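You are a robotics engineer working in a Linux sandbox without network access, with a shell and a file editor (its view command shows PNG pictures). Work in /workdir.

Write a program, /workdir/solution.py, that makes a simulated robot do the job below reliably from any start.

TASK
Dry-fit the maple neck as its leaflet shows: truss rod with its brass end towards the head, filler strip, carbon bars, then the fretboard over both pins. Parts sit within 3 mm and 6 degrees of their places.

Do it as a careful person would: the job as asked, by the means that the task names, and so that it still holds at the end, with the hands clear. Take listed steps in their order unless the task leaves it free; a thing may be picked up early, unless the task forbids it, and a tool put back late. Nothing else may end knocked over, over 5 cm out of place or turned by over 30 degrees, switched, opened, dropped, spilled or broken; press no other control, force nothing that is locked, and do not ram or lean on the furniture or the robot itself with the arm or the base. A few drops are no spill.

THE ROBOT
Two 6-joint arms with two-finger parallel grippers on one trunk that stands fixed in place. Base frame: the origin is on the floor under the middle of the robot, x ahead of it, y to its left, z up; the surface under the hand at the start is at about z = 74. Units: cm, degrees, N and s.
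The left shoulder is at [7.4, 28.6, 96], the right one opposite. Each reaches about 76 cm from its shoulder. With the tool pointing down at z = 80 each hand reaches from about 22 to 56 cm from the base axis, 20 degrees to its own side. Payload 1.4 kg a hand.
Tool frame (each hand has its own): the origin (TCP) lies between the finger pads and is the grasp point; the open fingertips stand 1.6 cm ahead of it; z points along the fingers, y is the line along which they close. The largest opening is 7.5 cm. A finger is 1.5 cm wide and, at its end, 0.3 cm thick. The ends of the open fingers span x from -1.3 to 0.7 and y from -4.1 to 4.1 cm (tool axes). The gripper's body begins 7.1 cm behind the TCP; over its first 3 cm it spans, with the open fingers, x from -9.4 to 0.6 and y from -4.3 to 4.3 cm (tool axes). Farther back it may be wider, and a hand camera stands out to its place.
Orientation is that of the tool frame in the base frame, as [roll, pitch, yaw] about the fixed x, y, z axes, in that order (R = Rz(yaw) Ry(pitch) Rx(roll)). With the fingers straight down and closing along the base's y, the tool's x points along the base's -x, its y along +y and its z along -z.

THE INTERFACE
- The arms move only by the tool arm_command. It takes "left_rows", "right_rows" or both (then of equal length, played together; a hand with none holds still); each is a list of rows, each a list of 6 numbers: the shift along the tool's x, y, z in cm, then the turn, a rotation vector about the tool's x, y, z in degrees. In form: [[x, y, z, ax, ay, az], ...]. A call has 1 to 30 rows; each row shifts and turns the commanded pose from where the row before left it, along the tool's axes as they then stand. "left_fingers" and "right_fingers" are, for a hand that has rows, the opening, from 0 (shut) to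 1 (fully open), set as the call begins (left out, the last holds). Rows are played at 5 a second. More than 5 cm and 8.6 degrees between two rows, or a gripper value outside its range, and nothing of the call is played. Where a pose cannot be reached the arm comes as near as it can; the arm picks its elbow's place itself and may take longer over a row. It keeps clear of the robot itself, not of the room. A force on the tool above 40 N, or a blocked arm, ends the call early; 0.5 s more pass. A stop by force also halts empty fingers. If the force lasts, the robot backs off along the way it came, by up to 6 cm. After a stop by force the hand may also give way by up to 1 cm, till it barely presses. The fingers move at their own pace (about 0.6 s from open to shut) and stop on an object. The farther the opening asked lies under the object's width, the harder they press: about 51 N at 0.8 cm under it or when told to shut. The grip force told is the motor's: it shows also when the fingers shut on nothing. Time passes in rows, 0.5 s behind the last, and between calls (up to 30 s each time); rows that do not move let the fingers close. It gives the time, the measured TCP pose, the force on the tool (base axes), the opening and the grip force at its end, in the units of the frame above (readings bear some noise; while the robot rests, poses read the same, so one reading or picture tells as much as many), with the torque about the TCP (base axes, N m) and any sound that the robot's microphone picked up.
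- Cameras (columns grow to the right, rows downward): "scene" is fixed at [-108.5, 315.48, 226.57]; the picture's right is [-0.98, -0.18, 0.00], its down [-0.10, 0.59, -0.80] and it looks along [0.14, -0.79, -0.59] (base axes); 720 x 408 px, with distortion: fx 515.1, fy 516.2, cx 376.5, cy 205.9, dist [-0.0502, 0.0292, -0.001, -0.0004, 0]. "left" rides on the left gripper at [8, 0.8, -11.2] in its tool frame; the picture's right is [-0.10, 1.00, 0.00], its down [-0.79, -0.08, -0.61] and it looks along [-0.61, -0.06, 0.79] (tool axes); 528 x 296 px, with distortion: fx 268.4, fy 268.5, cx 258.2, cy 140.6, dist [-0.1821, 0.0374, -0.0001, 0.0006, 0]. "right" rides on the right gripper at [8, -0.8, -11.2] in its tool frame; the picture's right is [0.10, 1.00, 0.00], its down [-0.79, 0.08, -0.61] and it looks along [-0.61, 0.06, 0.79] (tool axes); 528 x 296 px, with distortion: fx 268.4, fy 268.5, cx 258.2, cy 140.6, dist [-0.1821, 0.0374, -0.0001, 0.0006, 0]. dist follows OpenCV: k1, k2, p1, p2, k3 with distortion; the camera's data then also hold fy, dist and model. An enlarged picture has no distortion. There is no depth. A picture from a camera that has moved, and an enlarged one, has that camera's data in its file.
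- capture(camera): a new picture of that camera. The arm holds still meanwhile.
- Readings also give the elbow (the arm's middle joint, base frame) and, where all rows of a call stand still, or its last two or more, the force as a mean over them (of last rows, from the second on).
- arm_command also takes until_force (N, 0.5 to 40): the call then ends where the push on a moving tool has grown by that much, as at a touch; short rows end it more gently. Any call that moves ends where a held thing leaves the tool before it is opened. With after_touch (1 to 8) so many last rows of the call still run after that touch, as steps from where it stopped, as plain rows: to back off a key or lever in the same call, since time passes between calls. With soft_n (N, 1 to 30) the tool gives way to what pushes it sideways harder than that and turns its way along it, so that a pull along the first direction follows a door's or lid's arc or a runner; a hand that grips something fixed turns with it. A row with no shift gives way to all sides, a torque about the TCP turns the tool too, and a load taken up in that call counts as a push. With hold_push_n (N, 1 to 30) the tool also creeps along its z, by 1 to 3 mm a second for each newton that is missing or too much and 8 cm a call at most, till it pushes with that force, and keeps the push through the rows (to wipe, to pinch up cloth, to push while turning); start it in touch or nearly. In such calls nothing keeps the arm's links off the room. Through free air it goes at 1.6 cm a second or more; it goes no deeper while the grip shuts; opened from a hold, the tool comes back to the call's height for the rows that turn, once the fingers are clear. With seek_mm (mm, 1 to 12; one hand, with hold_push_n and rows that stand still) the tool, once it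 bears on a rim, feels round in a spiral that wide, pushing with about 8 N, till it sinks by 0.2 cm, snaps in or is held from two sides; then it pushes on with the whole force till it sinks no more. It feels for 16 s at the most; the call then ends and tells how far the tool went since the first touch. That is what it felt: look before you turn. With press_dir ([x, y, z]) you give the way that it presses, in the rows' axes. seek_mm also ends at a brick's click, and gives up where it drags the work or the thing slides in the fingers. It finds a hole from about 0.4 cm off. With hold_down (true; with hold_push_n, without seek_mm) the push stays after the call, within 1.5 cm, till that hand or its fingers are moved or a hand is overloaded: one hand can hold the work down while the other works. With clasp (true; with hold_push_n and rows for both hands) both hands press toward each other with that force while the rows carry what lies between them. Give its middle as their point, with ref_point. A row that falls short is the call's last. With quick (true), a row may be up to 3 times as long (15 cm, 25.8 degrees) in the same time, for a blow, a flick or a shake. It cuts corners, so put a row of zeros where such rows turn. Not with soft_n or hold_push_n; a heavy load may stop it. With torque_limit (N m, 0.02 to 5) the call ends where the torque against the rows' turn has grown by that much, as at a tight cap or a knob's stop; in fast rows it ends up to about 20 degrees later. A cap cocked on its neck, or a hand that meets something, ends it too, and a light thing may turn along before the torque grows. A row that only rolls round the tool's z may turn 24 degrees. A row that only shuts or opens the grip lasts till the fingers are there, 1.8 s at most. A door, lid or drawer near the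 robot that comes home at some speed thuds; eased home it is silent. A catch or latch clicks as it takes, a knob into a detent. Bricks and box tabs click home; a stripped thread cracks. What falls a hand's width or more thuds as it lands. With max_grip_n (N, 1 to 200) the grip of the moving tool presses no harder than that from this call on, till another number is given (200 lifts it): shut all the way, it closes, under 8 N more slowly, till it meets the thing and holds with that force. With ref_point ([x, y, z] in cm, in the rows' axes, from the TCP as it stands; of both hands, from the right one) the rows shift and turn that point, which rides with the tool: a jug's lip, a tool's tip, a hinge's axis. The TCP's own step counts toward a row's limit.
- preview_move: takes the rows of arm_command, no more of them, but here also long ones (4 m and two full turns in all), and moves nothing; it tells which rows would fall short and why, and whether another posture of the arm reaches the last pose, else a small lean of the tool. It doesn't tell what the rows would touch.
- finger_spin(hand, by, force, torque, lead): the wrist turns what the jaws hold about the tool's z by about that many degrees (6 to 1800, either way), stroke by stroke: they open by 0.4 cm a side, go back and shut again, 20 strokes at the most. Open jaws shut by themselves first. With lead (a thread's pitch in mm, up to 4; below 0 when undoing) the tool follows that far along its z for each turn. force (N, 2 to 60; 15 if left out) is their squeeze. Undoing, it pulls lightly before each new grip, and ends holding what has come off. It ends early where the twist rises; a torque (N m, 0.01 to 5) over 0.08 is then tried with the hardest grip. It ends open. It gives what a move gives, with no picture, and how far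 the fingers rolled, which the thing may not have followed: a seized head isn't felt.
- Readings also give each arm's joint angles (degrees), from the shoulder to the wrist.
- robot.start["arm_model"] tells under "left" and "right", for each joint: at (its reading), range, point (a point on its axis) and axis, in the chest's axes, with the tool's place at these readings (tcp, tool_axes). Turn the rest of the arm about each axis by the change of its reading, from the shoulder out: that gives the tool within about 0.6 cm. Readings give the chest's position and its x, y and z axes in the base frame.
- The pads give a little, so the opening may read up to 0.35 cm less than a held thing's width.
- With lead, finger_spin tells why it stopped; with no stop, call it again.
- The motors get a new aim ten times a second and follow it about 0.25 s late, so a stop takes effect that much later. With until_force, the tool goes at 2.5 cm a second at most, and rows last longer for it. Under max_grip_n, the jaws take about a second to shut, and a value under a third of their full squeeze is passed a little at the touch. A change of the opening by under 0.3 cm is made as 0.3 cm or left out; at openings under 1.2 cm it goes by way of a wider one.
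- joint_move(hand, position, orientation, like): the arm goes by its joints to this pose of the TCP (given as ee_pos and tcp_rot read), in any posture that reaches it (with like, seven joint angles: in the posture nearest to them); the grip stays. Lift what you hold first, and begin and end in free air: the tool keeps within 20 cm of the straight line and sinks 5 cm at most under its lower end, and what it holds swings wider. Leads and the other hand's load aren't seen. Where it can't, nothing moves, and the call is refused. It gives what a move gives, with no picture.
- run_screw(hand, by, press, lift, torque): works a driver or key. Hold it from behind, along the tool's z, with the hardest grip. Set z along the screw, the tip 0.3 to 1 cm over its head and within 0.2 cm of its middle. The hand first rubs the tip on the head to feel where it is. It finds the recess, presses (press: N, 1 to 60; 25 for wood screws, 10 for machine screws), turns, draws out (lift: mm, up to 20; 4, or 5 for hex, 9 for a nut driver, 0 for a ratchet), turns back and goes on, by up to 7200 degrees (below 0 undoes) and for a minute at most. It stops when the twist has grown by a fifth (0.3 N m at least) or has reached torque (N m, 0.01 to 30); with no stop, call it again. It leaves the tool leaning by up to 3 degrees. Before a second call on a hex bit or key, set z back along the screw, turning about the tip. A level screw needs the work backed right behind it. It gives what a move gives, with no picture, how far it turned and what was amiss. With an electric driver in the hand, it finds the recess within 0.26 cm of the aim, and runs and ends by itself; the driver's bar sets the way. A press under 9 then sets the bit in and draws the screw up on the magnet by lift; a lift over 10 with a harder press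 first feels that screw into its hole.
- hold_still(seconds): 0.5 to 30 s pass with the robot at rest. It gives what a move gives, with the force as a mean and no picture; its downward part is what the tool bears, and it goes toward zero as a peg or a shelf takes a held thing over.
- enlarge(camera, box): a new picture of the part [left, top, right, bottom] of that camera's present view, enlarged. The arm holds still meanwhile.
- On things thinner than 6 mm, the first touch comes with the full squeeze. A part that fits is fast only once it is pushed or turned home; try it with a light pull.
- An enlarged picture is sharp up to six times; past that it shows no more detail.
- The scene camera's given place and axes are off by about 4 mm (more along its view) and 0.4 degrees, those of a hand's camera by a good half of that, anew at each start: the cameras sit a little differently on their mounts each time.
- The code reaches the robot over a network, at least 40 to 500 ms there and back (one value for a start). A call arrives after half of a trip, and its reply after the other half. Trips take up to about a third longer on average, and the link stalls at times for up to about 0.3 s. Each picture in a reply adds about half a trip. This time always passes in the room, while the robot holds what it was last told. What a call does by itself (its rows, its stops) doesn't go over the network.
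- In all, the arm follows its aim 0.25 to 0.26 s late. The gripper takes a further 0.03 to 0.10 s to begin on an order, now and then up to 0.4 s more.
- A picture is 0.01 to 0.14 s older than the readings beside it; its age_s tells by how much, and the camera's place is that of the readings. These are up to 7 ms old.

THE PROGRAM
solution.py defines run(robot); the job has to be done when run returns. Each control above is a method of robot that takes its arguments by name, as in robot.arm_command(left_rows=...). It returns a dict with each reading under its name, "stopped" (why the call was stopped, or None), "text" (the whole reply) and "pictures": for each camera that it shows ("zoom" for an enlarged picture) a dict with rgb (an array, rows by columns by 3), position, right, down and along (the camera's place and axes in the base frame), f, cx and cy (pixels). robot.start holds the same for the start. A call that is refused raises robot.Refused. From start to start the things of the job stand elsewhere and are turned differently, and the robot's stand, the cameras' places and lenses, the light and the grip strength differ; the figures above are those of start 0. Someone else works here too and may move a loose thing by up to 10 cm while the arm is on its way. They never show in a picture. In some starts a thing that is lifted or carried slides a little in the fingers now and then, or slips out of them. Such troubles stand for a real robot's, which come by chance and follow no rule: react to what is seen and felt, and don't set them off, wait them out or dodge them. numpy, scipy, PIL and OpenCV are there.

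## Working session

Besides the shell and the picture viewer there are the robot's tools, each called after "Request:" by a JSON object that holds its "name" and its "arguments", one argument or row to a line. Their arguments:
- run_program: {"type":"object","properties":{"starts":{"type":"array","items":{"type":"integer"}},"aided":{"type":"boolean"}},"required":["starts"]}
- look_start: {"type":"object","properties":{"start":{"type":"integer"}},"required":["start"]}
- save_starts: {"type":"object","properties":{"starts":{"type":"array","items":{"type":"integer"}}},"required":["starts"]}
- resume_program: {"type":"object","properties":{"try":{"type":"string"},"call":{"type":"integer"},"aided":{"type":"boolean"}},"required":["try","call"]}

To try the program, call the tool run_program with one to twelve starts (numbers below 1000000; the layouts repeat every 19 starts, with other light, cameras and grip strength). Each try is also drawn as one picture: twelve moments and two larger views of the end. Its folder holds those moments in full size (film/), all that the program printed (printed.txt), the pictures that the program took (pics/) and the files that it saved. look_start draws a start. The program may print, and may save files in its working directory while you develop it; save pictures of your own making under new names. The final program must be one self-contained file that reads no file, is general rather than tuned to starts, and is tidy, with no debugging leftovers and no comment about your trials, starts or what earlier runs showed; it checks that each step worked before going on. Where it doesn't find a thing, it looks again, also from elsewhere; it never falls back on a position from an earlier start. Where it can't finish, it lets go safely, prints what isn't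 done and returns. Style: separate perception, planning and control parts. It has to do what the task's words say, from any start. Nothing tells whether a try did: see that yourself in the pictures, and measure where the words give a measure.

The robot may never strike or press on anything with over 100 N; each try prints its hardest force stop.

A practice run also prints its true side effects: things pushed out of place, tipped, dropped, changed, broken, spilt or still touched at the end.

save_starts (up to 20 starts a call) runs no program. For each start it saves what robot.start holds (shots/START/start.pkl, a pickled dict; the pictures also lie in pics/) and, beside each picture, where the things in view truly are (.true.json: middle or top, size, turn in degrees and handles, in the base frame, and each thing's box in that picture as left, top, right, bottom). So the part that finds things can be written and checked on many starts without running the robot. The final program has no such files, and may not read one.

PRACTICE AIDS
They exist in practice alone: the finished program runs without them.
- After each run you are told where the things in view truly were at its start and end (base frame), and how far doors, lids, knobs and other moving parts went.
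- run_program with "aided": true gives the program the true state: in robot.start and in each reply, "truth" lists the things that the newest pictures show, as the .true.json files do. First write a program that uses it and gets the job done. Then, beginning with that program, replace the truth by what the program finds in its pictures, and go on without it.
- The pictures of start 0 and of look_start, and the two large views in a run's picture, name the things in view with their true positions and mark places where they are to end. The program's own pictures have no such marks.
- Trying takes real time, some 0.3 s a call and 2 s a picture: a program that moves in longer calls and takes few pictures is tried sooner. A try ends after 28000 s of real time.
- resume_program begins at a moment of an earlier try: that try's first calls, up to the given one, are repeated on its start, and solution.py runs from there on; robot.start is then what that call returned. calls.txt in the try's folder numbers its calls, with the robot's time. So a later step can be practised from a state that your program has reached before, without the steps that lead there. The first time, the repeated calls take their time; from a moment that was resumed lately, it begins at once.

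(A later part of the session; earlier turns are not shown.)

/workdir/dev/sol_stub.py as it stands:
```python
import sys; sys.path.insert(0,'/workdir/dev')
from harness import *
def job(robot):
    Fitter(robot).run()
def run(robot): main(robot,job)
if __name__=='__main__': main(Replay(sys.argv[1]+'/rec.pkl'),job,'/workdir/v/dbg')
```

View /workdir/v/s.png

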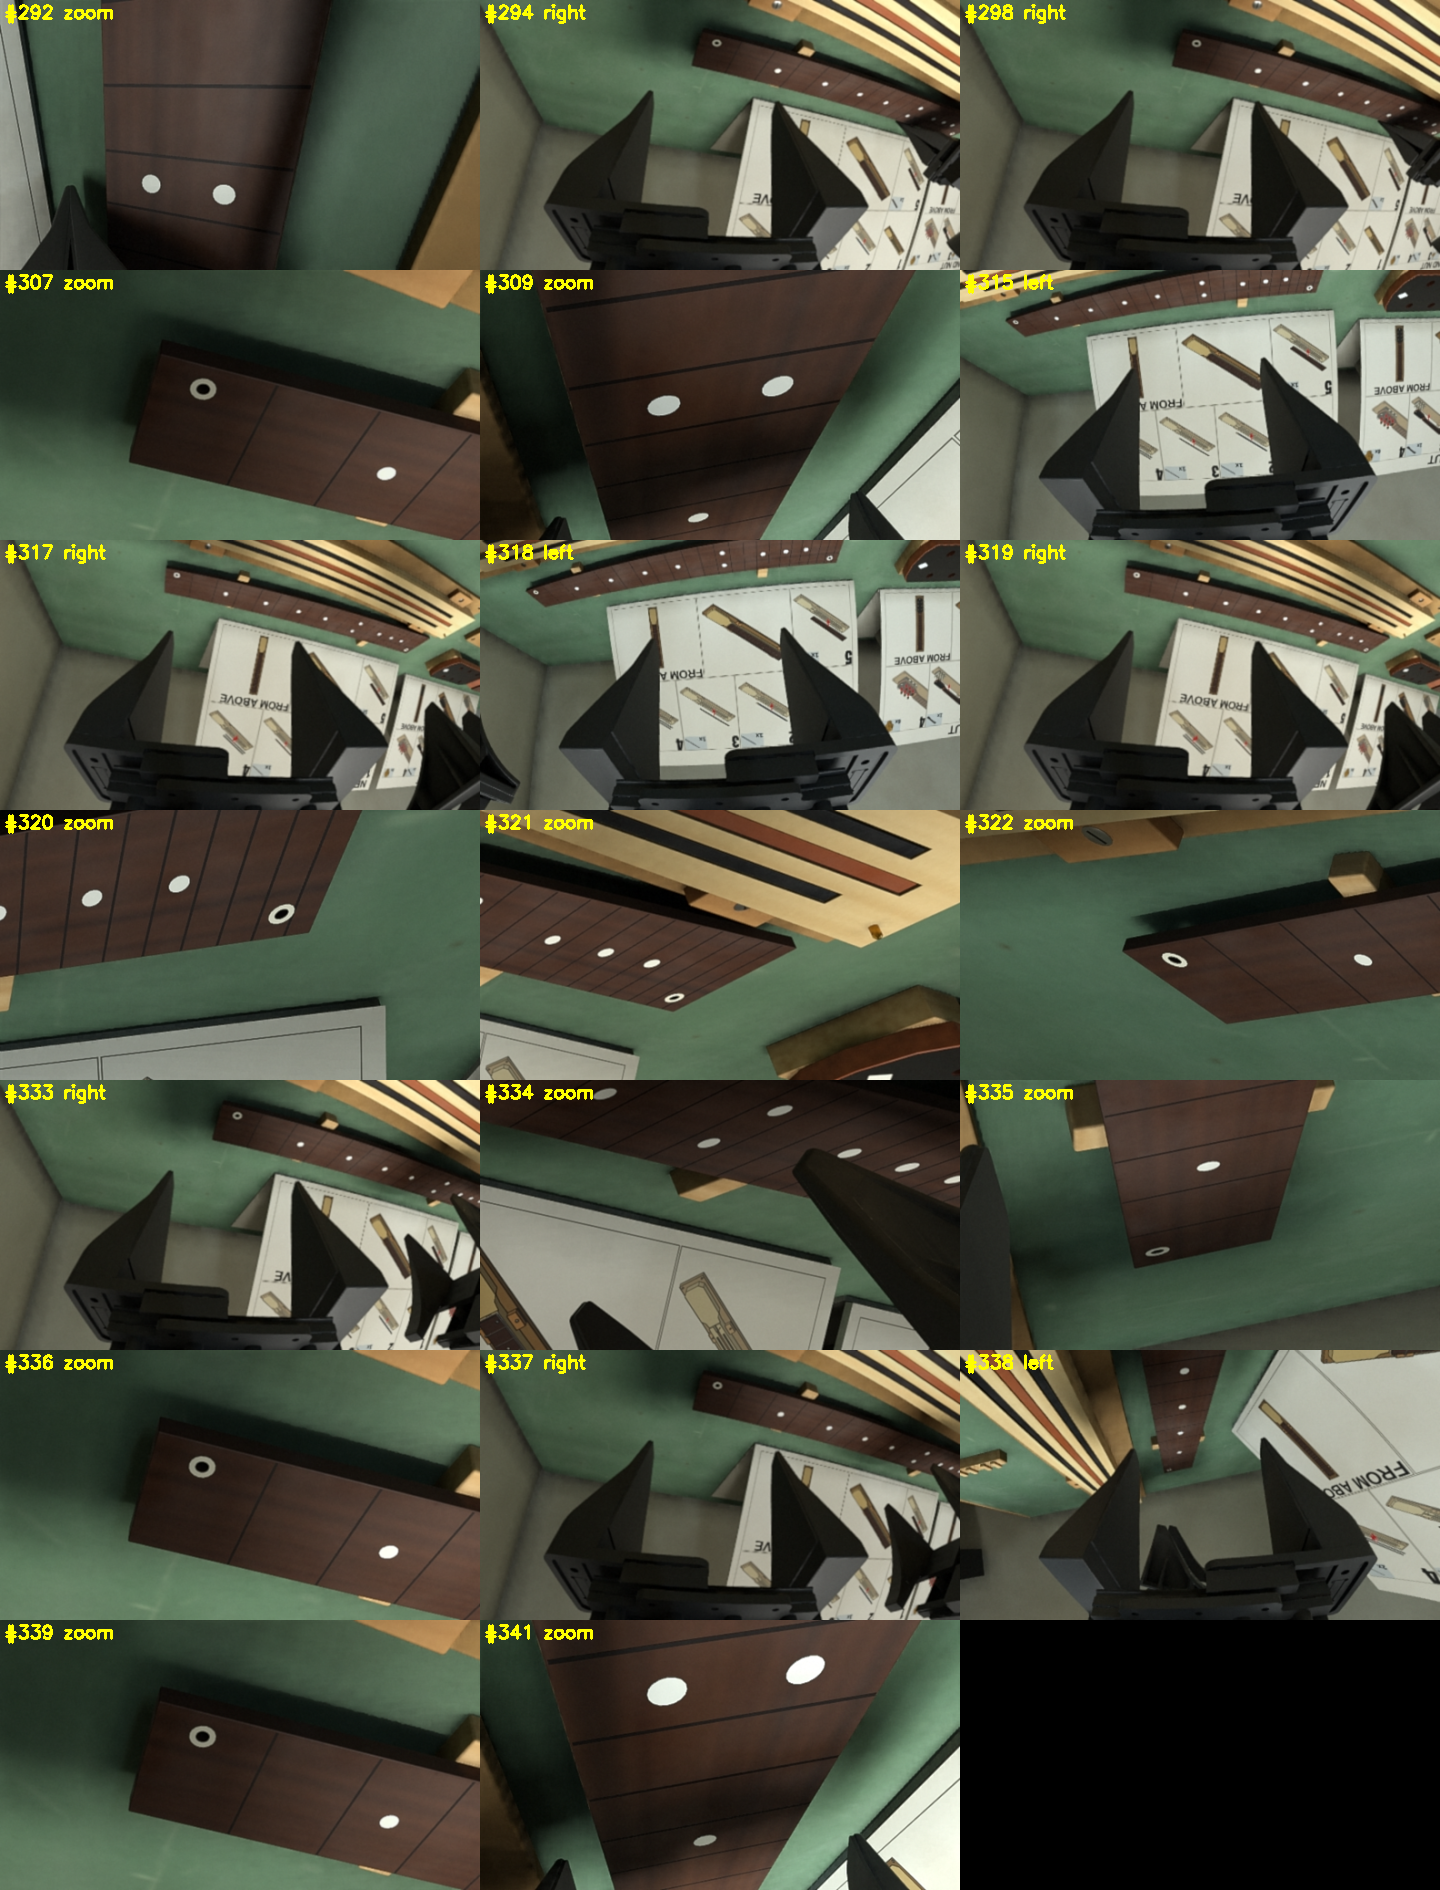

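```bash
cd /workdir; cp dev/sol_stub.py solution.py; cat dev/sh.py dev/raw.py dev/tr.py dev/fin.py dev/dbg.py dev/rp.py
```

```text
import sys,cv2; sys.path.insert(0,'/workdir/dev')
from dbg import sheet
d=sys.argv[1]; d=d if d.startswith('v/') else f'runs/{d}/dbg'
ns=[]
for a in sys.argv[2:]:
    if '-' in a: x,y=a.split('-'); ns+=list(range(int(x),int(y)+1))
    else: ns.append(int(a))
ims=[cv2.imread(f'/workdir/{d}/{n:03d}.jpg') for n in ns]
sheet([i for i in ims if i is not None],2 if len(ns)<=4 else 3,'/workdir/v/s.png')
"""raw pictures by debug number: raw.py RUN n n n"""
import sys; sys.path.insert(0,'/workdir/dev')
import pickle,cv2,numpy as np
from dbg import sheet
ims=[]
for a in sys.argv[1:]:
    if '_' in a:
        st,log=pickle.load(open(f'/workdir/runs/{a}/rec.pkl','rb')); P=[list(e['pictures'].values())[0] for n,k,e in log if n in('capture','enlarge')]; continue
    im=cv2.imdecode(P[int(a)-1]['rgb'],1)[::-1,::-1,::-1].copy(); cv2.putText(im,a,(4,14),0,.5,(0,255,255)); ims.append(im)
sheet(ims,2 if len(ims)<=4 else 3,'/workdir/v/s.png')
import sys,pickle
st,log=pickle.load(open(f'/workdir/runs/{sys.argv[1]}/rec.pkl','rb'))
last={}
for i,(n,k,e) in enumerate(log):
    for t in e.get('truth',[]):
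        nm=t['name']
        if not any(w in nm for w in sys.argv[2:]): continue
        key=(tuple(t['centre']),t['yaw'],t['tilt'],tuple(t['foot_top_z']))
        if key not in last.setdefault(nm,[])[-3:]: print(i+1,e.get('clock'),nm,*key)
        last[nm].append(key)
"""last true pose of each strip in the neck's frame: fin.py RUNPREFIX"""
import sys,pickle,glob,numpy as np
for d in sorted(glob.glob(f'/workdir/runs/{sys.argv[1]}_*')):
    try: st,log=pickle.load(open(d+'/rec.pkl','rb'))
    except Exception as e: print(d,e); continue
    T=[e.get('truth',[]) for n,k,e in log]
    B=[t for x in T for t in x if t['name']=='slotted fretboard']
    if not B: continue
    b=B[-1]; c=np.array(b['centre']); a=np.radians(b['yaw']); R=np.array([[np.cos(a),np.sin(a)],[-np.sin(a),np.cos(a)]])
    out={}
    for x in T:
        for t in x:
            if t['name'] in('truss rod','mahogany filler strip','carbon bar'):
                p=R@(np.array(t['centre'][:2])-c[:2])
                if abs(p[1])<3: out[t['name'][-3:]+('' if t['name']!='carbon bar' else '+-'[int(p[1]<0)])]=f"({p[0]:.1f},{p[1]:.1f},{t['centre'][2]}) t{t['tilt']}"
    print(d[-8:],b['centre'],out)
import cv2,numpy as np
def overlay(pic,samples_list,sc=1.5,text='',mask=None):
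    im=cv2.resize(pic.rgb.clip(0,255).astype(np.uint8)[...,::-1],None,fx=sc,fy=sc,interpolation=cv2.INTER_CUBIC)
    if mask is not None:
        m=cv2.resize(mask.astype(np.uint8),im.shape[1::-1],interpolation=0); cs,_=cv2.findContours(m,cv2.RETR_LIST,cv2.CHAIN_APPROX_NONE); cv2.drawContours(im,cs,-1,(255,0,255),1)
    for s in samples_list:
        if s is None: continue
        for u,w in zip(s.pixels,s.weights):
            cv2.circle(im,tuple(np.int32(((u+.5)*sc-.5)*16)),14,(255,255,0) if w>.25 else (0,0,255),-1,cv2.LINE_AA,4)
    im=im[::-1,::-1].copy(); cv2.putText(im,text,(4,14),0,.45,(0,255,255),1); return im
def sheet(ims,cols,out):
    H=max(i.shape[0] for i in ims);W=max(i.shape[1] for i in ims)
    M=np.zeros((H*((len(ims)+cols-1)//cols),W*cols,3),np.uint8)
    for k,i in enumerate(ims): M[k//cols*H:k//cols*H+i.shape[0],k%cols*W:k%cols*W+i.shape[1]]=i
    cv2.imwrite(out,M)
def hidmask(b,hand):
    p=b.arms[hand].picture; u,v=np.meshgrid(np.arange(0,528,2)+.5,np.arange(0,296,2)+.5)
    K=np.array([[p.focal[0],0,p.centre[0]],[0,p.focal[1],p.centre[1]],[0,0,1]])
    xy=cv2.undistortPointsIter(np.stack([u,v],-1).reshape(-1,1,2),K,np.array(p.dist if p.dist is not None else np.zeros(5),float),None,None,(3,30,1e-9)).reshape(-1,2)
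    m=b.hider(hand)(np.c_[xy,np.ones(len(xy))]*60).reshape(u.shape); return m
"""replay with a hook on tell: from rp import *; replay(run, hook, until)"""
import sys; sys.path.insert(0,'/workdir/dev')
from harness import *
def replay(run,hook,until=1e9,board=False,sayhook=None):
    r=Replay('/workdir/runs/'+run+'/rec.pkl'); F=Fitter(r); core.caller=caller
    if board: F.parts=F.parts[4:]
    def t(*a):
        if r.clock>until: raise SystemExit
        hook(F,r,a)
    core.tell=t; core.say=(lambda *a:sayhook(F,r,a)) if sayhook else (lambda *a:None)
    try: F.run()
    except (SystemExit,Trouble) as e: print(run,'end',e)
    return F
```

Request:
{"name": "run_program", "arguments": {
  "starts": [212,214,217,218],
  "aided": true
}}

```text
start 212: the program ran to its end; ended at 542 s after 507 calls; force stops 0; side effects: none; picture: runs/047_start212/film.png
truly, at the start (base frame, cm): truss rod middle [34.9, -8.9, 75.7], turned -95.0 degrees; mahogany filler strip middle [29.0, -8.3, 75.5], turned -95.0 degrees; carbon bar middle [32.0, -8.7, 75.7], turned -95.0 degrees; carbon bar middle [37.8, -10.1, 75.7], turned -95.0 degrees; slotted fretboard middle [59.4, -8.1, 75.5], turned -90.0 degrees; strip rest middle [33.5, -8.4, 74.7], turned -95.0 degrees; tuner bushing middle [31.5, 30.5, 75.6], turned -5.0 degrees; tuner bushing middle [31.5, 33.7, 75.6], turned -22.0 degrees; fretboard rest middle [59.4, -8.1, 74.6], turned -90.0 degrees; tuner bushing middle [31.5, 36.9, 75.6], turned -39.0 degrees; bushing block middle [31.5, 38.5, 74.8], turned -90.0 degrees; tuner bushing middle [31.5, 40.1, 75.6], turned -56.0 degrees; slotted bone nut middle [36.8, 38.5, 74.5], turned -86.0 degrees
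truly, at the end (base frame, cm): truss rod middle [49.0, -6.2, 76.3], turned -90.0 degrees; mahogany filler strip middle [49.0, -5.0, 77.1], turned -90.0 degrees; carbon bar middle [50.3, -4.9, 76.9], turned -90.0 degrees; carbon bar middle [47.6, -4.9, 76.9], turned -90.0 degrees; slotted fretboard middle [57.3, -8.7, 75.5], turned -94.0 degrees; bushing block middle [31.5, 38.5, 74.8], turned -90.0 degrees; strip rest middle [33.3, -8.5, 74.7], turned -95.0 degrees; gold tuner middle [33.6, 53.5, 76.0], turned -90.0 degrees; gold tuner middle [33.6, 59.4, 76.0], turned -95.0 degrees; fretboard rest middle [59.3, -8.1, 74.6], turned -90.0 degrees; gold tuner middle [33.7, 64.8, 76.0], turned -78.0 degrees
[ 39.6] TROUBLE the right arm did not finish a move: stopped in row 9 (right hand): the held thing left the tool; the commanded pose is now the measured one
[ 52.9] rod r there True proud [-1, 1] []
[118.6] rod r there True proud [] []
[182.3] filler r there True proud [] [0.02 0.02]
[244.3] bar r there True proud [] []
[307.4] bar r there True proud [] []
[365.4] TROUBLE the right arm did not finish a move: stopped in row 10 (right hand): the held thing left the tool; the commanded pose is now the measured one
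[384.6] TROUBLE the fretboard is out of reach
[402.8] TROUBLE the fretboard is out of reach
[419.5] TROUBLE the fretboard is out of reach
[436.4] TROUBLE the fretboard is out of reach
[453.4] TROUBLE the fretboard is out of reach
[471.7] TROUBLE the fretboard is out of reach
[490.4] TROUBLE the fretboard is out of reach
[509.7] TROUBLE the fretboard is out of reach
[528.6] TROUBLE the fretboard is out of reach
real 868 sim 542.4 at 09:01:14

start 214: the program ran to its end; ended at 567 s after 443 calls; force stops 0; side effects: none; picture: runs/047_start214/film.png
truly, at the start (base frame, cm): truss rod middle [40.7, -17.2, 75.7], turned -83.0 degrees; mahogany filler strip middle [34.7, -17.9, 75.5], turned -83.0 degrees; carbon bar middle [37.7, -17.6, 75.7], turned -83.0 degrees; carbon bar middle [43.8, -17.6, 75.7], turned -83.0 degrees; slotted fretboard middle [65.0, -15.0, 75.5], turned -91.0 degrees; strip rest middle [39.2, -17.0, 74.7], turned -83.0 degrees; tuner bushing middle [36.5, 25.5, 75.6], turned -5.0 degrees; tuner bushing middle [36.5, 28.7, 75.6], turned -22.0 degrees; tuner bushing middle [36.5, 31.9, 75.6], turned -39.0 degrees; bushing block middle [36.5, 33.5, 74.8], turned -90.0 degrees; tuner bushing middle [36.5, 35.1, 75.6], turned -56.0 degrees; fretboard rest middle [65.0, -15.0, 74.6], turned -91.0 degrees; slotted bone nut middle [41.8, 33.5, 74.5], turned -86.0 degrees; tuner bushing middle [36.5, 38.3, 75.6], turned -73.0 degrees; tuner bushing middle [36.5, 41.5, 75.6], turned -90.0 degrees
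truly, at the end (base frame, cm): mahogany filler strip middle [54.0, -9.8, 77.1], turned -90.0 degrees; carbon bar middle [52.7, -9.9, 76.9], turned -90.0 degrees; carbon bar middle [55.4, -10.0, 76.9], turned -90.0 degrees; slotted fretboard middle [62.3, -14.9, 75.5], turned -94.0 degrees; tuner bushing middle [36.5, 25.5, 75.6], turned -5.0 degrees; bushing block middle [36.5, 33.5, 74.8], turned -90.0 degrees; slotted bone nut middle [41.8, 33.5, 74.5], turned -86.0 degrees; strip rest middle [38.8, -17.1, 74.7], turned -83.0 degrees
[ 82.6] rod r there True proud [] []
[152.8] filler r there True proud [] [-0.12 -0.14]
[214.1] bar r there True proud [] []
[295.5] bar r there True proud [] []
[352.6] TROUBLE the right arm did not finish a move: stopped in row 10 (right hand): the held thing left the tool; the commanded pose is now the measured one
[380.4] TROUBLE the fretboard is out of reach
[402.2] TROUBLE the fretboard is out of reach
[423.6] TROUBLE the fretboard is out of reach
[444.7] TROUBLE the fretboard is out of reach
[464.9] TROUBLE the fretboard is out of reach
[485.1] TROUBLE the fretboard is out of reach
[505.9] TROUBLE the fretboard is out of reach
[527.7] TROUBLE the fretboard is out of reach
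[549.9] TROUBLE the fretboard is out of reach
real 828 sim 566.9 at 09:00:35

start 217: the program ran to its end; ended at 616 s after 500 calls; force stops 0; side effects: none; picture: runs/047_start217/film.png
truly, at the start (base frame, cm): truss rod middle [41.7, -13.0, 75.7], turned -93.0 degrees; mahogany filler strip middle [35.7, -12.6, 75.5], turned -93.0 degrees; carbon bar middle [38.7, -12.9, 75.7], turned -93.0 degrees; carbon bar middle [44.7, -14.0, 75.7], turned -93.0 degrees; slotted fretboard middle [65.1, -10.8, 75.5], turned -88.0 degrees; strip rest middle [40.2, -12.5, 74.7], turned -93.0 degrees; tuner bushing middle [36.5, 35.5, 75.6], turned -5.0 degrees; fretboard rest middle [65.1, -10.8, 74.6], turned -88.0 degrees; tuner bushing middle [36.5, 38.7, 75.6], turned -22.0 degrees; tuner bushing middle [36.5, 41.9, 75.6], turned -39.0 degrees
truly, at the end (base frame, cm): slotted fretboard middle [54.0, -0.1, 77.7], turned -90.0 degrees; bushing block middle [36.5, 43.5, 74.8], turned -90.0 degrees; strip rest middle [39.6, -12.6, 74.7], turned -93.0 degrees; gold tuner middle [38.6, 58.5, 76.0], turned -90.0 degrees; gold tuner middle [38.6, 64.4, 76.0], turned -95.0 degrees
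[ 63.9] retry rod
[ 85.7] retry rod
[108.4] retry rod
[111.0] TROUBLE the truss rod did not go into its channel
[154.3] rod r there True proud [] []
[207.9] retry filler
[224.2] retry filler
[263.6] filler r there True proud [] [-0.08 -0.08]
[309.4] retry bar
[354.9] bar r there True proud [] []
[424.5] bar r there True proud [] []
[520.6] left True [ 2.42 -0.75  0.13  2.42 -0.72  0.39  2.42 -0.69  0.65]
[609.9] left True [ 0.05 -0.01  0.05  0.05  0.    0.06  0.05  0.02  0.07]
real 996 sim 616.4 at 09:03:22

start 218: the program ran to its end; ended at 362 s after 341 calls; force stops 0; side effects: none; picture: runs/047_start218/film.png
truly, at the start (base frame, cm): truss rod middle [40.9, 3.7, 75.7], turned -87.0 degrees; mahogany filler strip middle [34.9, 3.4, 75.5], turned -87.0 degrees; carbon bar middle [37.9, 3.5, 75.7], turned -87.0 degrees; carbon bar middle [44.0, 3.0, 75.7], turned -87.0 degrees; slotted fretboard middle [64.7, 0.7, 75.5], turned -91.0 degrees; strip rest middle [39.4, 3.9, 74.7], turned -87.0 degrees; tuner bushing middle [36.5, 35.5, 75.6], turned -5.0 degrees; tuner bushing middle [36.5, 38.7, 75.6], turned -22.0 degrees; tuner bushing middle [36.5, 41.9, 75.6], turned -39.0 degrees; bushing block middle [36.5, 43.5, 74.8], turned -90.0 degrees; tuner bushing middle [36.5, 45.1, 75.6], turned -56.0 degrees; slotted bone nut middle [41.8, 43.5, 74.5], turned -86.0 degrees; fretboard rest middle [64.7, 0.7, 74.6], turned -91.0 degrees; tuner bushing middle [36.5, 48.3, 75.6], turned -73.0 degrees; tuner bushing middle [36.5, 51.5, 75.6], turned -90.0 degrees
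truly, at the end (base frame, cm): truss rod middle [54.0, -1.1, 76.3], turned -90.0 degrees; mahogany filler strip middle [54.0, 0.0, 77.1], turned -90.0 degrees; carbon bar middle [55.4, -0.1, 76.9], turned -90.0 degrees; carbon bar middle [52.7, -0.1, 76.9], turned -90.0 degrees; slotted fretboard middle [63.5, 0.7, 75.5], turned -86.0 degrees; bushing block middle [36.5, 43.5, 74.8], turned -90.0 degrees; strip rest middle [39.1, 4.0, 74.7], turned -88.0 degrees
[ 73.1] rod l there True proud [] []
[146.0] filler l there True proud [] [0.06 0.06]
[211.1] bar l there True proud [] []
[267.4] bar l there True proud [] []
[314.4] TROUBLE the fretboard is no longer where it was
[342.1] TROUBLE the left arm has no free way
[343.8] TROUBLE the left arm has no free way
[345.4] TROUBLE the left arm has no free way
[347.1] TROUBLE the left arm has no free way
[348.9] TROUBLE the left arm has no free way
[350.5] TROUBLE the left arm has no free way
[352.1] TROUBLE the left arm has no free way
[353.8] TROUBLE the left arm has no free way
[355.4] TROUBLE the left arm has no free way
real 534 sim 361.5 at 08:55:41
```

```bash
cd /workdir; awk '/swing/{f=1} f' runs/047_start212/log.txt | head -75 | cut -c1-230
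```

```text
[313.0] swing right [60.27 -6.97 75.8 ] [ 3.08 10.34 -1.57] [59.13 -6.94 75.81]
   go r 320s #316 [ 63.2 -17.2  82.5] dq [ -2.9  22.9  -7.6 -16.3  -5.6  74.6] eq [-0.2 -0.4 -0.3 -0.3 -0.2 -0.1] e [ 0.35 -0.05  0.6 ] F [-2.7, 0.2, 1.7] gap 0.0
   go l 322s #317 [54.9 14.3 85.2] dq [-18.    4.7  10.2 -16.  -16.8 -29.4] eq [ 0.1  0.5 -0.1  0.4  0.8  0.3] e [-0.15  0.19 -0.43] F [-1.1, -0.7, 1.7] gap 7.49
   pic 201 l z1.0 neck 159/1.00 boar 217/0.95/0.98 |neck [-0.08 -0.06 -0.17] [-0.21  0.18 -0.  ]
   pic 202 r z1.0 neck 202/0.96 boar 79/0.98/1.00
   pic 203 l z2.8 neck 67/1.00 boar 273/0.94/0.90
[322.4] see [3, 3, 3]
   go r 325s #321 [ 63.  -16.9  77.7] dq [ 0.2  3.4  4.5 -7.2  0.3  0.2] eq [-0.1  0.  -0.3  0.1 -0.1 -0.3] e [ 0.12 -0.05  0.14] F [1.3, 0.5, 1.5] gap 0.0
   pic 204 r z1.9 neck 29/1.00 boar 90/1.00/1.00
[325.4] grasp miss [0.08 0.27 1.75]
   go r 328s #323 [ 63.  -16.9  76. ] dq [ 0.1  1.3  1.2 -2.3  0.1  0.3] eq [ 0.   0.4 -0.9  0.6  0.   0.2] e [0.12 0.06 0.06] F [0.7, -0.3, 0.6] gap 0.0
   pic 205 r z1.8 neck 25/1.00 boar 85/1.00/1.00
[327.6] grasp miss [0.1  0.2  0.06]
   go r 330s #325 [ 60.6 -17.2  75.9] dq [ 0.3 -8.  16.1 -8.   0.1  0.2] eq [-0.3  0.4 -0.5 -0.8 -0.1 -0.1] e [ 0.48 -0.17 -0.05] F [7.2, 0.9, -0.2] gap 0.0
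   pic 206 l z1.0 neck 163/1.00 boar 210/0.97/0.99 |fret [ 0.13 -0.27  0.05] [-0.03 -0.05  1.44]
   pic 207 r z1.0 neck 172/0.97 boar 52/1.00/1.00
   pic 208 l z3.0 neck 39/1.00 boar 281/0.94/0.92
[330.3] see [3, 3, 3]
[330.3] swung 1.9932709588768731 [0.01 0.36 0.02] [0.12 0.02 1.59]
   go r 332s #329 [ 60.3 -17.2  76. ] dq [ 0.4 -1.9  3.3 -1.7  0.1  0.1] eq [-0.1  0.5 -0.5 -0.5  0.3  0. ] e [ 0.39 -0.1  -0.12] F [6.2, 0.6, -1.8] gap 0.0
   pic 209 l z1.0 neck 166/1.00 boar 207/0.97/1.00 |fret [ 0.08 -0.18  0.02] [0.05 0.02 0.95]
   pic 210 r z1.0 neck 174/1.00 boar 53/1.00/1.00
   pic 211 l z3.0 neck 36/1.00 boar 282/0.94/0.91
[332.3] see [3, 3, 3]
[332.3] swung 0.6090714602772174 [0.01 0.24 0.02] [0.19 0.02 1.  ]
   go r 334s #333 [ 60.2 -17.2  76. ] dq [ 0.1 -1.4  2.4 -1.1  0.1 -0. ] eq [-0.   0.6 -0.6 -0.4  0.1  0.4] e [ 0.31  0.   -0.2 ] F [5.7, -0.5, -1.2] gap 0.0
   pic 212 l z1.0 neck 167/1.00 boar 209/0.98/1.00 |fret [ 0.06 -0.13  0.03] [ 0.   -0.02  0.64]
   pic 213 r z1.0 neck 178/1.00 boar 52/0.99/1.00
   pic 214 l z3.0 neck 32/1.00 boar 284/0.95/0.92
[334.3] see [3, 3, 3]
[334.3] swung 0.3952796691364271 [0.03 0.18 0.02] [0.19 0.02 0.73]
   go r 337s #337 [ 60.4 -17.6  80.5] dq [-0.2 -4.7 -3.3  7.9 -0.  -0.2] eq [ 0.   0.6  0.2 -0.4  0.2  0.4] e [-0.04 -0.07 -0.57] F [-0.1, 0.7, -2.1] gap 0.0
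[337.1] fretboard right [59.31 -6.98 75.83] grip [ 0.27 -0.    1.04] [ 0. 45.  0.]
   go r 346s #339 [57.7 -8.5 82.4] dq [   4.3   13.   -28.5   20.1  -46.3 -165.2] eq [ 0.  -0.   0.5 -0.4 -0.1  0.2] e [-0.07  0.04 -0.14] F [-0.6, -1.1, 0.4] gap 7.49
   go l 347s #340 [55.5 14.4 84.9] dq [-0.2  1.  -2.9  1.1 -0.8 -0.6] eq [-0.1  0.7  0.   0.2  0.4  0.4] e [-0.19  0.19 -0.66] F [-11.0, 2.8, -0.8] gap 7.49
   pic 215 l z1.0 neck 140/1.00 boar 208/0.98/1.00
   pic 216 r z1.0 neck 154/1.00 boar 88/0.97/0.97
   pic 217 l z3.0 neck 23/0.08 neck 19/0.92 boar 284/0.96/0.93
[347.0] see [3, 3, 3]
   go r 350s #344 [58.6 -8.3 77.9] dq [ 0.1  6.  -2.  -4.5  0.3  0.5] eq [-0.   0.   0.3 -0.4 -0.2  0. ] e [ 0.01  0.04 -0.1 ] F [-0.8, 0.0, -0.1] gap 7.49
   pic 218 r z2.2 neck 38/0.94 boar 117/1.00/1.00
[350.3] grasp miss [ 0.11 -0.16  1.41]
   go r 353s #346 [58.6 -8.2 76.3] dq [ 0.1  1.7 -0.2 -1.5  0.1  0. ] eq [ 0.   0.1  0.3 -0.3 -0.1  0.3] e [-0.1   0.02 -0.23] F [-11.3, -2.0, 1.4] gap 7.49
   pic 219 r z2.1 neck 27/0.89 boar 200/0.97/0.96
[352.6] grasp miss [ 0.06 -0.15 -0.17]
   go r 355s #348 [58.6 -8.2 76.7] dq [ 0.  -0.  -0.4  0.3  0.1 -0.3] eq [-0.  -0.5  0.6 -0.2  0.2  0.2] e [-0.05 -0.06  0.12] F [-0.4, -0.8, 1.1] gap 7.49
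   pic 220 r z2.1 neck 29/0.89 boar 140/1.00/1.00
[355.1] grasp miss [ 0.03 -0.09  0.18]
   go r 358s #350 [58.8 -8.2 76.6] dq [ 0.   0.5 -0.6  0.1 -0.2 -0.1] eq [-0.1  0.4 -1.1  0.7 -0.2 -0.5] e [ 0.14 -0.03  0.12] F [-1.1, -0.4, 1.8] gap 7.49
   pic 221 r z2.1 neck 28/0.88 boar 148/1.00/1.00
[357.7] grasp miss [0.01 0.12 0.16]
   go r 360s #352 [58.7 -8.1 76.6] dq [ 0.1 -0.4  1.  -0.6  0.2  0.5] eq [ 0.  -0.3  0.4 -0.4 -0.1  0.2] e [0.05 0.06 0.14] F [-3.1, -1.1, 1.0] gap 7.49
   pic 222 r z2.1 neck 28/0.94 boar 150/1.00/1.00
[360.2] grasp miss [-0.06  0.01  0.11]
[361.7] gap 5.15
   pic 223 r z2.1 neck 24/0.99 boar 146/1.00/1.00
   go r 365s #357 [57.7 -8.9 81.8] dq [-0.1 -8.4  2.9  5.5  0.1 -0.1] eq [-0.1  1.  -0.6  0.8  0.6 -0.6] e [-0.14 -0.3  -0.78] F [4.0, 0.0, 0.9] gap 0.0
[365.4] TROUBLE the right arm did not finish a move: stopped in row 10 (right hand): the held thing left the tool; the commanded pose is now the measured one
   go r 369s #359 [56.9 -9.5 87.2] dq [-0.1 -4.7 -4.4  9.2 -0.  -0.2] eq [-0.1  1.  -0.7  0.4  0.  -0.1] e [ 0.   -0.11 -0.61] F [1.3, 0.4, -2.6] gap 1.19
   go r 374s #360 [ 26.8 -28.8  97.2] dq [-10.3 -65.5  73.4   8.3  41.6  70.2] eq [-0.3 -0.2 -0.  -0.5 -0.   0. ] e [ 0.22 -0.09  0.03] F [2.8, 1.3, 1.4] gap 7.49
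   go l 378s #361 [27.4 26.9 97. ] dq [-11.9 -48.9  39.3  34.9  -1.2   2.5] eq [ 1.2 -0.7  0.4 -0.2  0.3  2.2] e [-0.13 -0.55  0.08] F [3.3, -0.6, 0.5] gap 7.49
   go l 381s #362 [46.1  2.  94.3] dq [ 31.2  35.3 -36.6 -24.3  18.   26.2] eq [ 0.2  1.  -1.3  1.   0.8  1.2] e [ 0.12 -0.13 -0.12] F [-2.9, 3.3, -0.3] gap 7.49
   pic 224 l z1.0 neck 135/0.98
   go r 385s #364 [ 48.6 -20.9  94.7] dq [  9.2  37.9 -45.6  -8.   -0.4  -6.1] eq [-0.2  0.1  0.2  0.3 -0.2 -0.2] e [-0.17 -0.17 -0.17] F [-5.4, -0.9, -1.4] gap 7.49
   pic 225 r z1.0 neck 345/0.99 boar 191/0.90/0.97 boar 210/0.42/0.34
[384.6] candidates [(51.6, array([57.8, -7.6, 75.8]))]
   pic 226 l z1.0
   pic 227 r z1.0
   pic 228 l z4.1
   pic 229 r z3.9
   pic 230 l z3.3
   pic 231 r z3.7 boar 180/1.00/1.00 boar 180/1.00/1.00 |fret [-0.27  0.69 -0.03] [ 0.05  0.   -1.1 ]
[384.6]   roll 0 -> 0 [58.28 -7.6  75.79] 158.6
[384.6]   roll 0 -> 0 [58.29 -7.6  75.79] 146.2
[384.6]   roll 15 -> 0 [58.29 -7.6  75.79] 146.6
```

```bash
cd /workdir; awk '/swing/{f=1} f' runs/047_start214/log.txt | head -60 | cut -c1-230;  echo; awk '/swing/{f=1} f' runs/047_start218/log.txt | head -80 | cut -c1-230
```

```text
[301.1] swing right [ 65.88 -15.3   75.8 ] [ 4.96 10.98 -1.59] [ 64.75 -15.21  75.8 ]
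   go r 310s #256 [ 68.4 -24.1  82.5] dq [ -2.4  32.5 -29.1  -5.4   6.3 102.9] eq [ 0.1  0.1 -0.9  0.   0.   0. ] e [0.33 0.08 0.44] F [-6.6, -0.8, 1.3] gap 0.0
   go l 312s #257 [60.3  7.9 84.8] dq [-18.2   9.3  -1.  -10.7 -20.9 -26.9] eq [-0.1 -0.4 -0.2 -0.4 -0.1 -0.1] e [ 0.31 -0.02  0.56] F [-0.1, -1.1, 0.4] gap 7.5
   pic 159 l z1.0 neck 82/1.00 boar 207/0.89/0.93
   pic 160 r z1.0 neck 171/0.93 boar 90/0.98/1.00 |neck [-0.04  0.04 -0.05] [ 0.02 -0.04 -0.36]
   pic 161 l z3.0 boar 292/0.94/0.94
[312.1] see [3, 3, 3]
   go r 316s #261 [ 68.3 -23.7  78. ] dq [ 0.   3.7  3.8 -6.7  0.2  0.2] eq [ 0.2 -0.3  0.  -0.1 -0.1  0.2] e [0.1  0.26 0.33] F [-1.1, -0.3, 1.3] gap 0.0
   pic 162 r z1.9 neck 22/1.00 boar 89/0.99/1.00 |fret [-0.19 -0.    0.04] [0.02 0.12 0.03]
[315.6] grasp miss [-0.05  0.18  1.9 ]
   go r 318s #263 [ 68.2 -23.8  76.3] dq [-0.2  1.7  0.5 -1.9 -0.  -0.3] eq [-0.  -0.  -0.4  0.4  0.   0.1] e [ 0.08 -0.05  0.21] F [-0.3, -0.1, 1.9] gap 0.0
   pic 163 r z1.8 neck 19/1.00 boar 85/0.99/1.00
[318.2] grasp miss [0.15 0.13 0.26]
   go r 321s #265 [ 68.4 -23.8  76.3] dq [ 0.1  0.   0.4 -0.4 -0.  -0.1] eq [-0.1  0.1 -0.5  0.2 -0.1  0.1] e [ 0.18 -0.04  0.23] F [0.9, -0.3, 0.9] gap 0.0
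   pic 164 r z1.8 neck 19/1.00 boar 84/1.00/1.00
[321.0] grasp miss [0.14 0.22 0.24]
   go r 324s #267 [ 65.7 -23.8  76.1] dq [ 0.  -8.7 17.9 -8.9 -0.1 -0.1] eq [-0.   0.4 -0.5 -0.4 -0.2  0.2] e [ 0.26  0.01 -0.07] F [1.6, -0.2, 0.9] gap 0.0
   pic 165 l z1.0 neck 88/1.00 boar 190/0.93/0.95 |fret [ 0.08 -0.25  0.02] [0.16 0.01 0.89]
   pic 166 r z1.0 neck 188/1.00 boar 85/0.87/1.00 |neck [-0.12  0.01  0.02] [-0.01 -0.08 -0.1 ]
   pic 167 l z3.1 boar 281/0.96/0.96
[324.1] see [3, 3, 3]
[324.1] swung 1.9285428553699848 [0.02 0.21 0.01] [0.27 0.01 1.06]
   go r 327s #271 [ 65.5 -24.2  76.2] dq [-0.  -1.6  2.7 -1.1 -0.1 -0.1] eq [ 0.   0.4 -0.4 -0.5  0.1 -0.1] e [ 0.27  0.   -0.06] F [6.7, 0.8, -1.5] gap 0.0
   pic 168 l z1.0 neck 89/1.00 boar 182/0.92/0.96 |fret [ 0.07 -0.14 -0.01] [ 0.24 -0.    0.38]
   pic 169 r z1.0 neck 202/1.00 boar 86/0.89/1.00
   pic 170 l z3.1 boar 262/0.97/0.96
[326.7] see [3, 3, 3]
[326.7] swung 0.3760584290132596 [0.05 0.11 0.01] [ 0.32 -0.    0.52]
   go r 330s #275 [ 65.4 -24.4  80.5] dq [-0.1 -4.9 -2.5  7.4 -0.1 -0.1] eq [-0.1  1.  -0.6  0.4  0.  -0.1] e [-0.09 -0.07 -0.67] F [0.5, 0.9, -2.7] gap 0.0
[330.1] fretboard right [ 64.85 -15.28  75.81] grip [-0.3  -0.16  0.46] [10.65 44.61  1.09]
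   go r 339s #277 [ 63.5 -14.5  82.1] dq [   5.9    8.4  -19.9   15.1  -41.2 -161.5] eq [ 0.1  0.2 -0.5  0.2 -0.  -0.1] e [0.04 0.11 0.05] F [-4.8, -1.0, 0.3] gap 7.5
   go l 340s #278 [60.9  7.9 84.7] dq [ 0.1 -2.6  5.  -6.5  0.4 -0.5] eq [-0.1  0.5  0.3 -0.2  0.1 -0. ] e [-0.11  0.16 -0.63] F [5.6, -2.2, -0.4] gap 7.5
   pic 171 l z1.0 neck 60/0.99 boar 189/0.93/0.95
   pic 172 r z1.0 neck 178/1.00 boar 89/0.97/0.96 |fret [-0.13  0.01  0.02] [ 0.06  0.   -0.01]
   pic 173 l z3.0 boar 263/0.96/0.96
[340.3] see [3, 3, 3]
   go r 344s #282 [ 63.8 -14.2  77.2] dq [ 0.2  4.8  0.9 -6.1  0.1  0.9] eq [ 0.1  0.2  0.3 -0.1  0.2 -0.1] e [-0.15 -0.02 -0.41] F [-2.0, -0.9, 1.2] gap 7.5
   pic 174 r z2.4 neck 14/0.79 boar 113/1.00/1.00
[343.9] grasp miss [ 0.05 -0.22  1.14]
   go r 346s #284 [ 63.9 -14.1  76. ] dq [ 0.   1.2  0.3 -1.9 -0.2  0.2] eq [ 0.1 -0.1  0.3 -0.4  0.1  0.2] e [ 0.01  0.07 -0.06] F [1.6, -0.4, 2.7] gap 7.5
   pic 175 r z2.4 neck 9/0.80 boar 162/0.98/0.98
[346.5] grasp miss [-0.11 -0.11 -0.01]
[348.2] gap 5.22
   pic 176 r z2.4 neck 12/0.97 boar 145/0.99/0.99 |fret [ 0.06  0.07 -0.06] [-0.4  -0.11 -1.34]
   go r 353s #289 [ 63.4 -14.   81.9] dq [-0.  -6.8 -0.4  7.2 -0.1 -0. ] eq [ 0.1  0.5 -0.5  0.1 -0.4  0.1] e [-0.03  0.19 -0.21] F [0.8, -0.6, -0.9] gap 0.0
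[352.6] TROUBLE the right arm did not finish a move: stopped in row 10 (right hand): the held thing left the tool; the commanded pose is now the measured one
   go r 357s #291 [ 62.5 -14.5  87.5] dq [-0.1 -5.6 -2.9  8.5 -0.1 -0.2] eq [-0.  -0.1  1.  -0.8  0.  -0.2] e [ 0.02 -0.05 -0.31] F [9.2, 1.2, -1.4] gap 1.2
   go r 362s #292 [ 27.1 -28.2  97.1] dq [ -3.1 -63.5  68.4  20.3  40.5  72.2] eq [-0.3 -0.4  0.2 -0.1  0.  -0. ] e [-0.02 -0.11  0.04] F [4.0, 0.0, 1.3] gap 7.5
   go l 366s #293 [26.9 28.3 96.7] dq [-18.9 -55.1  46.3  48.8  -5.5  -1.9] eq [ 0.3  1.   0.2  0.1 -0.1  0.1] e [-0.12 -0.12 -0.39] F [-0.1, -1.5, -1.3] gap 7.5
   go l 370s #294 [48.6 -2.9 91. ] dq [ 38.   43.6 -44.7 -32.9  26.6  30.4] eq [ 0.   1.  -0.4  0.9 -1.1  0.8] e [-0.36 -0.17 -0.88] F [-3.4, 5.2, 0.2] gap 7.5
   pic 177 l z1.0 neck 241/0.94
   go r 374s #296 [ 52.  -26.4  92.6] dq [ -0.4  32.7 -31.1 -27.1  -5.  -14.4] eq [-0.3 -0.   0.6 -0.1 -0.2 -0.1] e [-0.19 -0.25 -0.27] F [-3.1, 0.2, -1.3] gap 7.5
   pic 178 r z1.0 neck 341/0.97 boar 178/0.41/0.30 boar 178/0.40/0.23
[374.0] candidates []
   go l 378s #298 [54.1 -2.7 87.3] dq [ -2.8   6.7  -2.  -12.2   2.2  -5.5] eq [-0.   0.7 -0.1  0.2 -0.7  0.6] e [-0.18 -0.14 -0.72] F [-3.0, 2.8, 0.3] gap 7.5
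   pic 179 l z1.0 neck 76/0.97
   go r 380s #300 [ 58.1 -30.5  89.4] dq [ -7.   13.2 -13.3  -1.2 -11.7 -19.5] eq [-0.1  0.  -0.   0.   0.1 -0.1] e [-0.   -0.09 -0.03] F [-4.3, 0.4, -0.6] gap 7.5
   pic 180 r z1.0 neck 209/0.98 boar 134/0.88/0.97 boar 152/0.39/0.32
[380.4] candidates [(41.3, array([ 63.1, -15.5,  75.8]))]
   pic 181 l z1.0

[272.4] swing left [64.51  1.22 75.81] [-0.72 10.63 -1.56] [63.49  1.18 75.81]
   go l 280s #279 [68.6  9.8 83.2] dq [-13.5  27.1 -15.4 -15.8 -12.3  77.9] eq [-0.2  0.  -0.3 -0.5 -0.4 -0.3] e [ 0.27 -0.02  0.33] F [-6.0, 1.6, 0.9] gap 0.0
   go r 282s #280 [ 60.1 -21.9  85.2] dq [ -7.7  17.5 -12.9  -4.7  -3.3  -7.3] eq [-0.1 -0.2  0.1  0.7  0.1 -0. ] e [-0.27 -0.17  0.02] F [-6.4, -0.5, 0.9] gap 7.5
   pic 175 r z1.0 neck 171/1.00 boar 217/0.94/0.95 |neck [0.02 0.04 0.14] [ 0.16 -0.    0.09]
   pic 176 l z1.0 neck 149/1.00 boar 94/1.00/1.00 |neck [ 0.12 -0.02  0.02] [-0.05  0.05  0.02]
   pic 177 r z2.8 neck 61/1.00 boar 232/0.90/0.85
[281.9] see [3, 3, 3]
   go l 285s #284 [68.2  9.5 78.3] dq [ 0.3  3.8  2.9 -6.2  0.5  0.2] eq [-0.1 -0.2  0.9 -0.5 -0.2 -0.2] e [-0.16  0.12 -0.25] F [-3.4, 2.3, 1.0] gap 0.0
   pic 178 l z1.7 neck 20/1.00 boar 88/0.98/1.00
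[285.0] grasp miss [-0.04 -0.14  1.34]
   go l 287s #286 [68.4  9.3 77.2] dq [ 0.1  1.9 -0.7 -1.3  0.2  0.2] eq [ 0.  -0.1 -0.1 -0.2 -0.2  0.1] e [ 0.12 -0.09  0.21] F [6.0, -1.2, 0.0] gap 0.0
   pic 179 l z1.6 neck 20/1.00 boar 84/1.00/1.00
[287.3] grasp miss [0.16 0.14 0.22]
   go l 290s #288 [66.3  9.4 77.2] dq [ 0.7 -7.4 15.2 -7.6  0.5  0.5] eq [-0.1  0.7 -1.3  0.   0.2 -0. ] e [0.48 0.08 0.05] F [6.7, -1.3, -1.9] gap 0.0
   pic 180 r z1.0 neck 164/1.00 boar 190/0.96/0.99 |fret [-0.21 -0.29  0.02] [ 0.   -0.01 -1.87]
   pic 181 l z1.0 neck 80/1.00 boar 84/0.94/1.00
   pic 182 r z3.0 neck 48/1.00 boar 237/0.93/0.91
[289.8] see [3, 3, 3]
[289.8] swung 1.7814773021368446 [-0.05  0.47  0.01] [ 0.05 -0.01 -1.9 ]
   go l 292s #292 [65.7  9.5 77.3] dq [ 0.4 -2.8  5.5 -2.1  0.3  0.2] eq [-0.3  0.7 -1.3 -0.3 -0.2 -0.1] e [0.61 0.12 0.16] F [8.1, -1.5, -1.5] gap 0.0
   pic 183 r z1.0 neck 161/1.00 boar 188/0.96/0.99 |fret [-0.14 -0.12  0.02] [ 0.03 -0.02 -0.74]
   pic 184 l z1.0 neck 106/1.00 boar 84/0.90/1.00
   pic 185 r z3.0 neck 35/1.00 boar 241/0.94/0.91
[291.8] see [3, 3, 3]
[291.8] swung 0.7681422830927098 [-0.08  0.2   0.01] [ 0.05 -0.02 -0.76]
   go l 294s #296 [65.3  9.5 77.5] dq [ 0.5 -1.6  3.  -0.8  0.4  0.2] eq [-0.2  0.2 -0.4 -0.7  0.3  0.4] e [0.51 0.2  0.22] F [5.9, -1.2, -2.5] gap 0.0
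   pic 186 r z1.0 neck 163/1.00 boar 191/0.96/0.99
   pic 187 l z1.0 neck 115/0.99 boar 83/0.88/1.00
   pic 188 r z3.1 neck 29/1.00 boar 242/0.95/0.93
[293.8] see [3, 3, 3]
[293.8] swung 0.31748571140114645 [-0.09  0.02  0.01] [ 0.03 -0.02 -0.06]
   go l 297s #300 [65.6 10.  82.2] dq [ 0.  -5.4 -1.8  7.2  0.1 -0. ] eq [-0.1  0.8 -0.8  0.1  0.4  0.1] e [ 0.24  0.15 -0.35] F [2.5, -0.7, -1.7] gap 0.0
[296.8] fretboard left [63.51  1.27 75.82] grip [-1.51 -0.22  0.5 ] [ 12.69 -39.03   5.12]
   go l 305s #302 [62.2  2.1 82.8] dq [   6.3   10.8  -27.5   18.1  -30.3 -154.3] eq [ 0.1  0.1 -0.4  0.3  0.   0.1] e [-0.02 -0.13  0.07] F [-12.7, 6.1, -0.2] gap 7.5
   go r 306s #303 [ 61.  -21.8  85.3] dq [ 0.3  2.3 -4.4  1.8  0.1  0. ] eq [-0.2 -0.1 -0.   0.1 -0.1 -0. ] e [-0.01 -0.15  0.08] F [-12.1, -1.8, -1.7] gap 7.5
   pic 189 r z1.0 neck 113/1.00 boar 185/0.96/0.98
   pic 190 l z1.0 neck 183/0.91 boar 81/0.96/0.95
   pic 191 r z2.9 neck 30/1.00 boar 240/0.94/0.92
[306.3] see [3, 3, 3]
   go l 310s #307 [62.8  2.1 77.2] dq [-0.   6.7 -2.6 -3.8  0.2  0.2] eq [-0.1  0.4  1.  -1.   0.2  0.2] e [-0.14  0.23 -0.94] F [-4.9, 1.7, -0.3] gap 7.5
   pic 192 l z2.2 neck 12/0.85 boar 112/1.00/1.00
[309.5] grasp miss [-0.42 -0.23  0.39]
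   go l 312s #309 [63.   1.6 77. ] dq [ 0.1  1.5 -1.6 -0.4 -0.2 -0.2] eq [ 0.2 -0.7  0.8 -0.4  0.   0.2] e [-0.08 -0.17  0.3 ] F [-6.2, 2.0, 1.3] gap 7.5
   pic 193 l z2.2 neck 11/0.82 boar 121/1.00/1.00
[311.8] grasp miss [ 0.12 -0.08  0.27]
   go l 314s #311 [63.3  1.7 77.2] dq [-0.2  0.8 -1.   0.5 -0.1 -0.1] eq [-0.   0.3 -1.4  0.9  0.1 -0.3] e [ 0.2  -0.04  0.41] F [0.3, 0.7, 0.6] gap 7.5
   pic 194 l z2.2 neck 14/0.70 neck 18/0.97 boar 119/0.41/0.28 |neck [-0.15  0.26  0.14] [ 0.5  -0.05  0.07]
[314.4] TROUBLE the fretboard is no longer where it was
   go l 318s #314 [62.5  2.6 82.6] dq [-0.1 -9.1  4.6  4.6 -0.  -0.1] eq [-0.1  1.1 -1.4  0.9  0.  -0.2] e [-0.02  0.08 -0.51] F [12.2, -4.0, -1.1] gap 7.5
   go r 322s #315 [ 27.7 -28.4  97.2] dq [ -4.4 -58.5  58.5  26.5   2.8   9.9] eq [-0.2 -0.4 -0.1 -0.1 -0.2 -0. ] e [ 0.1  -0.04  0.17] F [3.4, -0.5, 0.4] gap 7.5
   go l 327s #316 [28.7 27.8 97.5] dq [-17.  -71.7  72.3  31.5  26.7  55.5] eq [-0.2  0.1 -1.4  0.5 -0.  -0.2] e [0.4  0.03 0.53] F [3.8, -0.8, 1.4] gap 7.5
   go l 330s #317 [51.8  7.2 95. ] dq [ 24.2  38.2 -40.5 -25.   14.2  20.7] eq [-0.1  0.3 -1.4  1.2 -0.1 -0.2] e [0.09 0.07 0.35] F [-4.5, 3.1, -0.5] gap 7.5
   pic 195 l z1.0 neck 91/0.97
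   go r 334s #319 [ 52.  -16.2  92.9] dq [ 13.2  35.  -34.5 -26.6   1.2  -2. ] eq [-0.1  0.5 -0.7  0.8  0.2 -0.2] e [ 0.01 -0.15 -0.09] F [-6.9, -3.0, -1.1] gap 7.5
   pic 196 r z1.0 neck 324/0.98 boar 189/0.91/0.96 boar 206/0.55/0.40
[334.0] candidates [(50.4, array([62.9,  1.5, 75.8])), (16.8, array([60.8,  1.7, 78. ]))]
   pic 197 l z1.0
   pic 198 r z1.0
   pic 199 l z3.8
   pic 200 r z3.6
   pic 201 l z3.5
   pic 202 r z3.8 boar 197/0.96/1.00 boar 197/0.96/1.00 |fret [0.31 0.45 0.01] [-0.01  0.05  0.22]
[334.0]   roll 0 -> 0 [63.44  1.24 75.8 ] 148.5
[334.0]   roll 0 -> 0 [63.45  1.25 75.8 ] 136.5
[334.0]   roll 15 -> 0 [63.45  1.25 75.8 ] 135.9
[334.0]   roll -15 -> 0 [63.45  1.25 75.8 ] 135.7
[334.0]   roll 0 -> 0 [63.45  1.25 75.8 ] 121.3
[334.0]   roll 15 -> 0 [63.44  1.24 75.8 ] 121.0
[334.0]   roll -15 -> 0 [63.45  1.25 75.8 ] 121.5
   pic 203 l z3.9 boar 140/1.00/1.00
   pic 204 r z3.6 boar 225/0.99/1.00
   pic 205 l z3.5 boar 185/0.98/1.00
   pic 206 r z3.9 boar 197/0.98/1.00
[334.0] ends [{3}, {3}]
[334.0] fretboard left [63.44  1.24 75.8 ] grip [-1.52  0.    1.15] [ -0. -20.   0.]
   go r 342s #331 [ 28.  -22.1 103.2] dq [  8.9 -48.6  32.8  26.9  19.3  51.6] eq [ 0.1  0.2 -0.5 -0.1  0.2  0.1] e [0.21 0.11 0.17] F [2.6, -0.5, 1.2] gap 7.5
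[342.1] TROUBLE the left arm has no free way
[342.1] fretboard left [63.44  1.24 75.8 ] grip [-1.52  0.    1.15] [ -0. -20.   0.]
   go r 344s #332 [ 27.9 -22.2 102.8] dq [-0.1 -0.1  0.5  0.1 -0.2 -0.1] eq [ 0.2  0.3 -0.1  0.1  0.3  0.4] e [ 0.03  0.02 -0.08] F [0.0, -0.8, 1.7] gap 7.5
[343.8] TROUBLE the left arm has no free way
```

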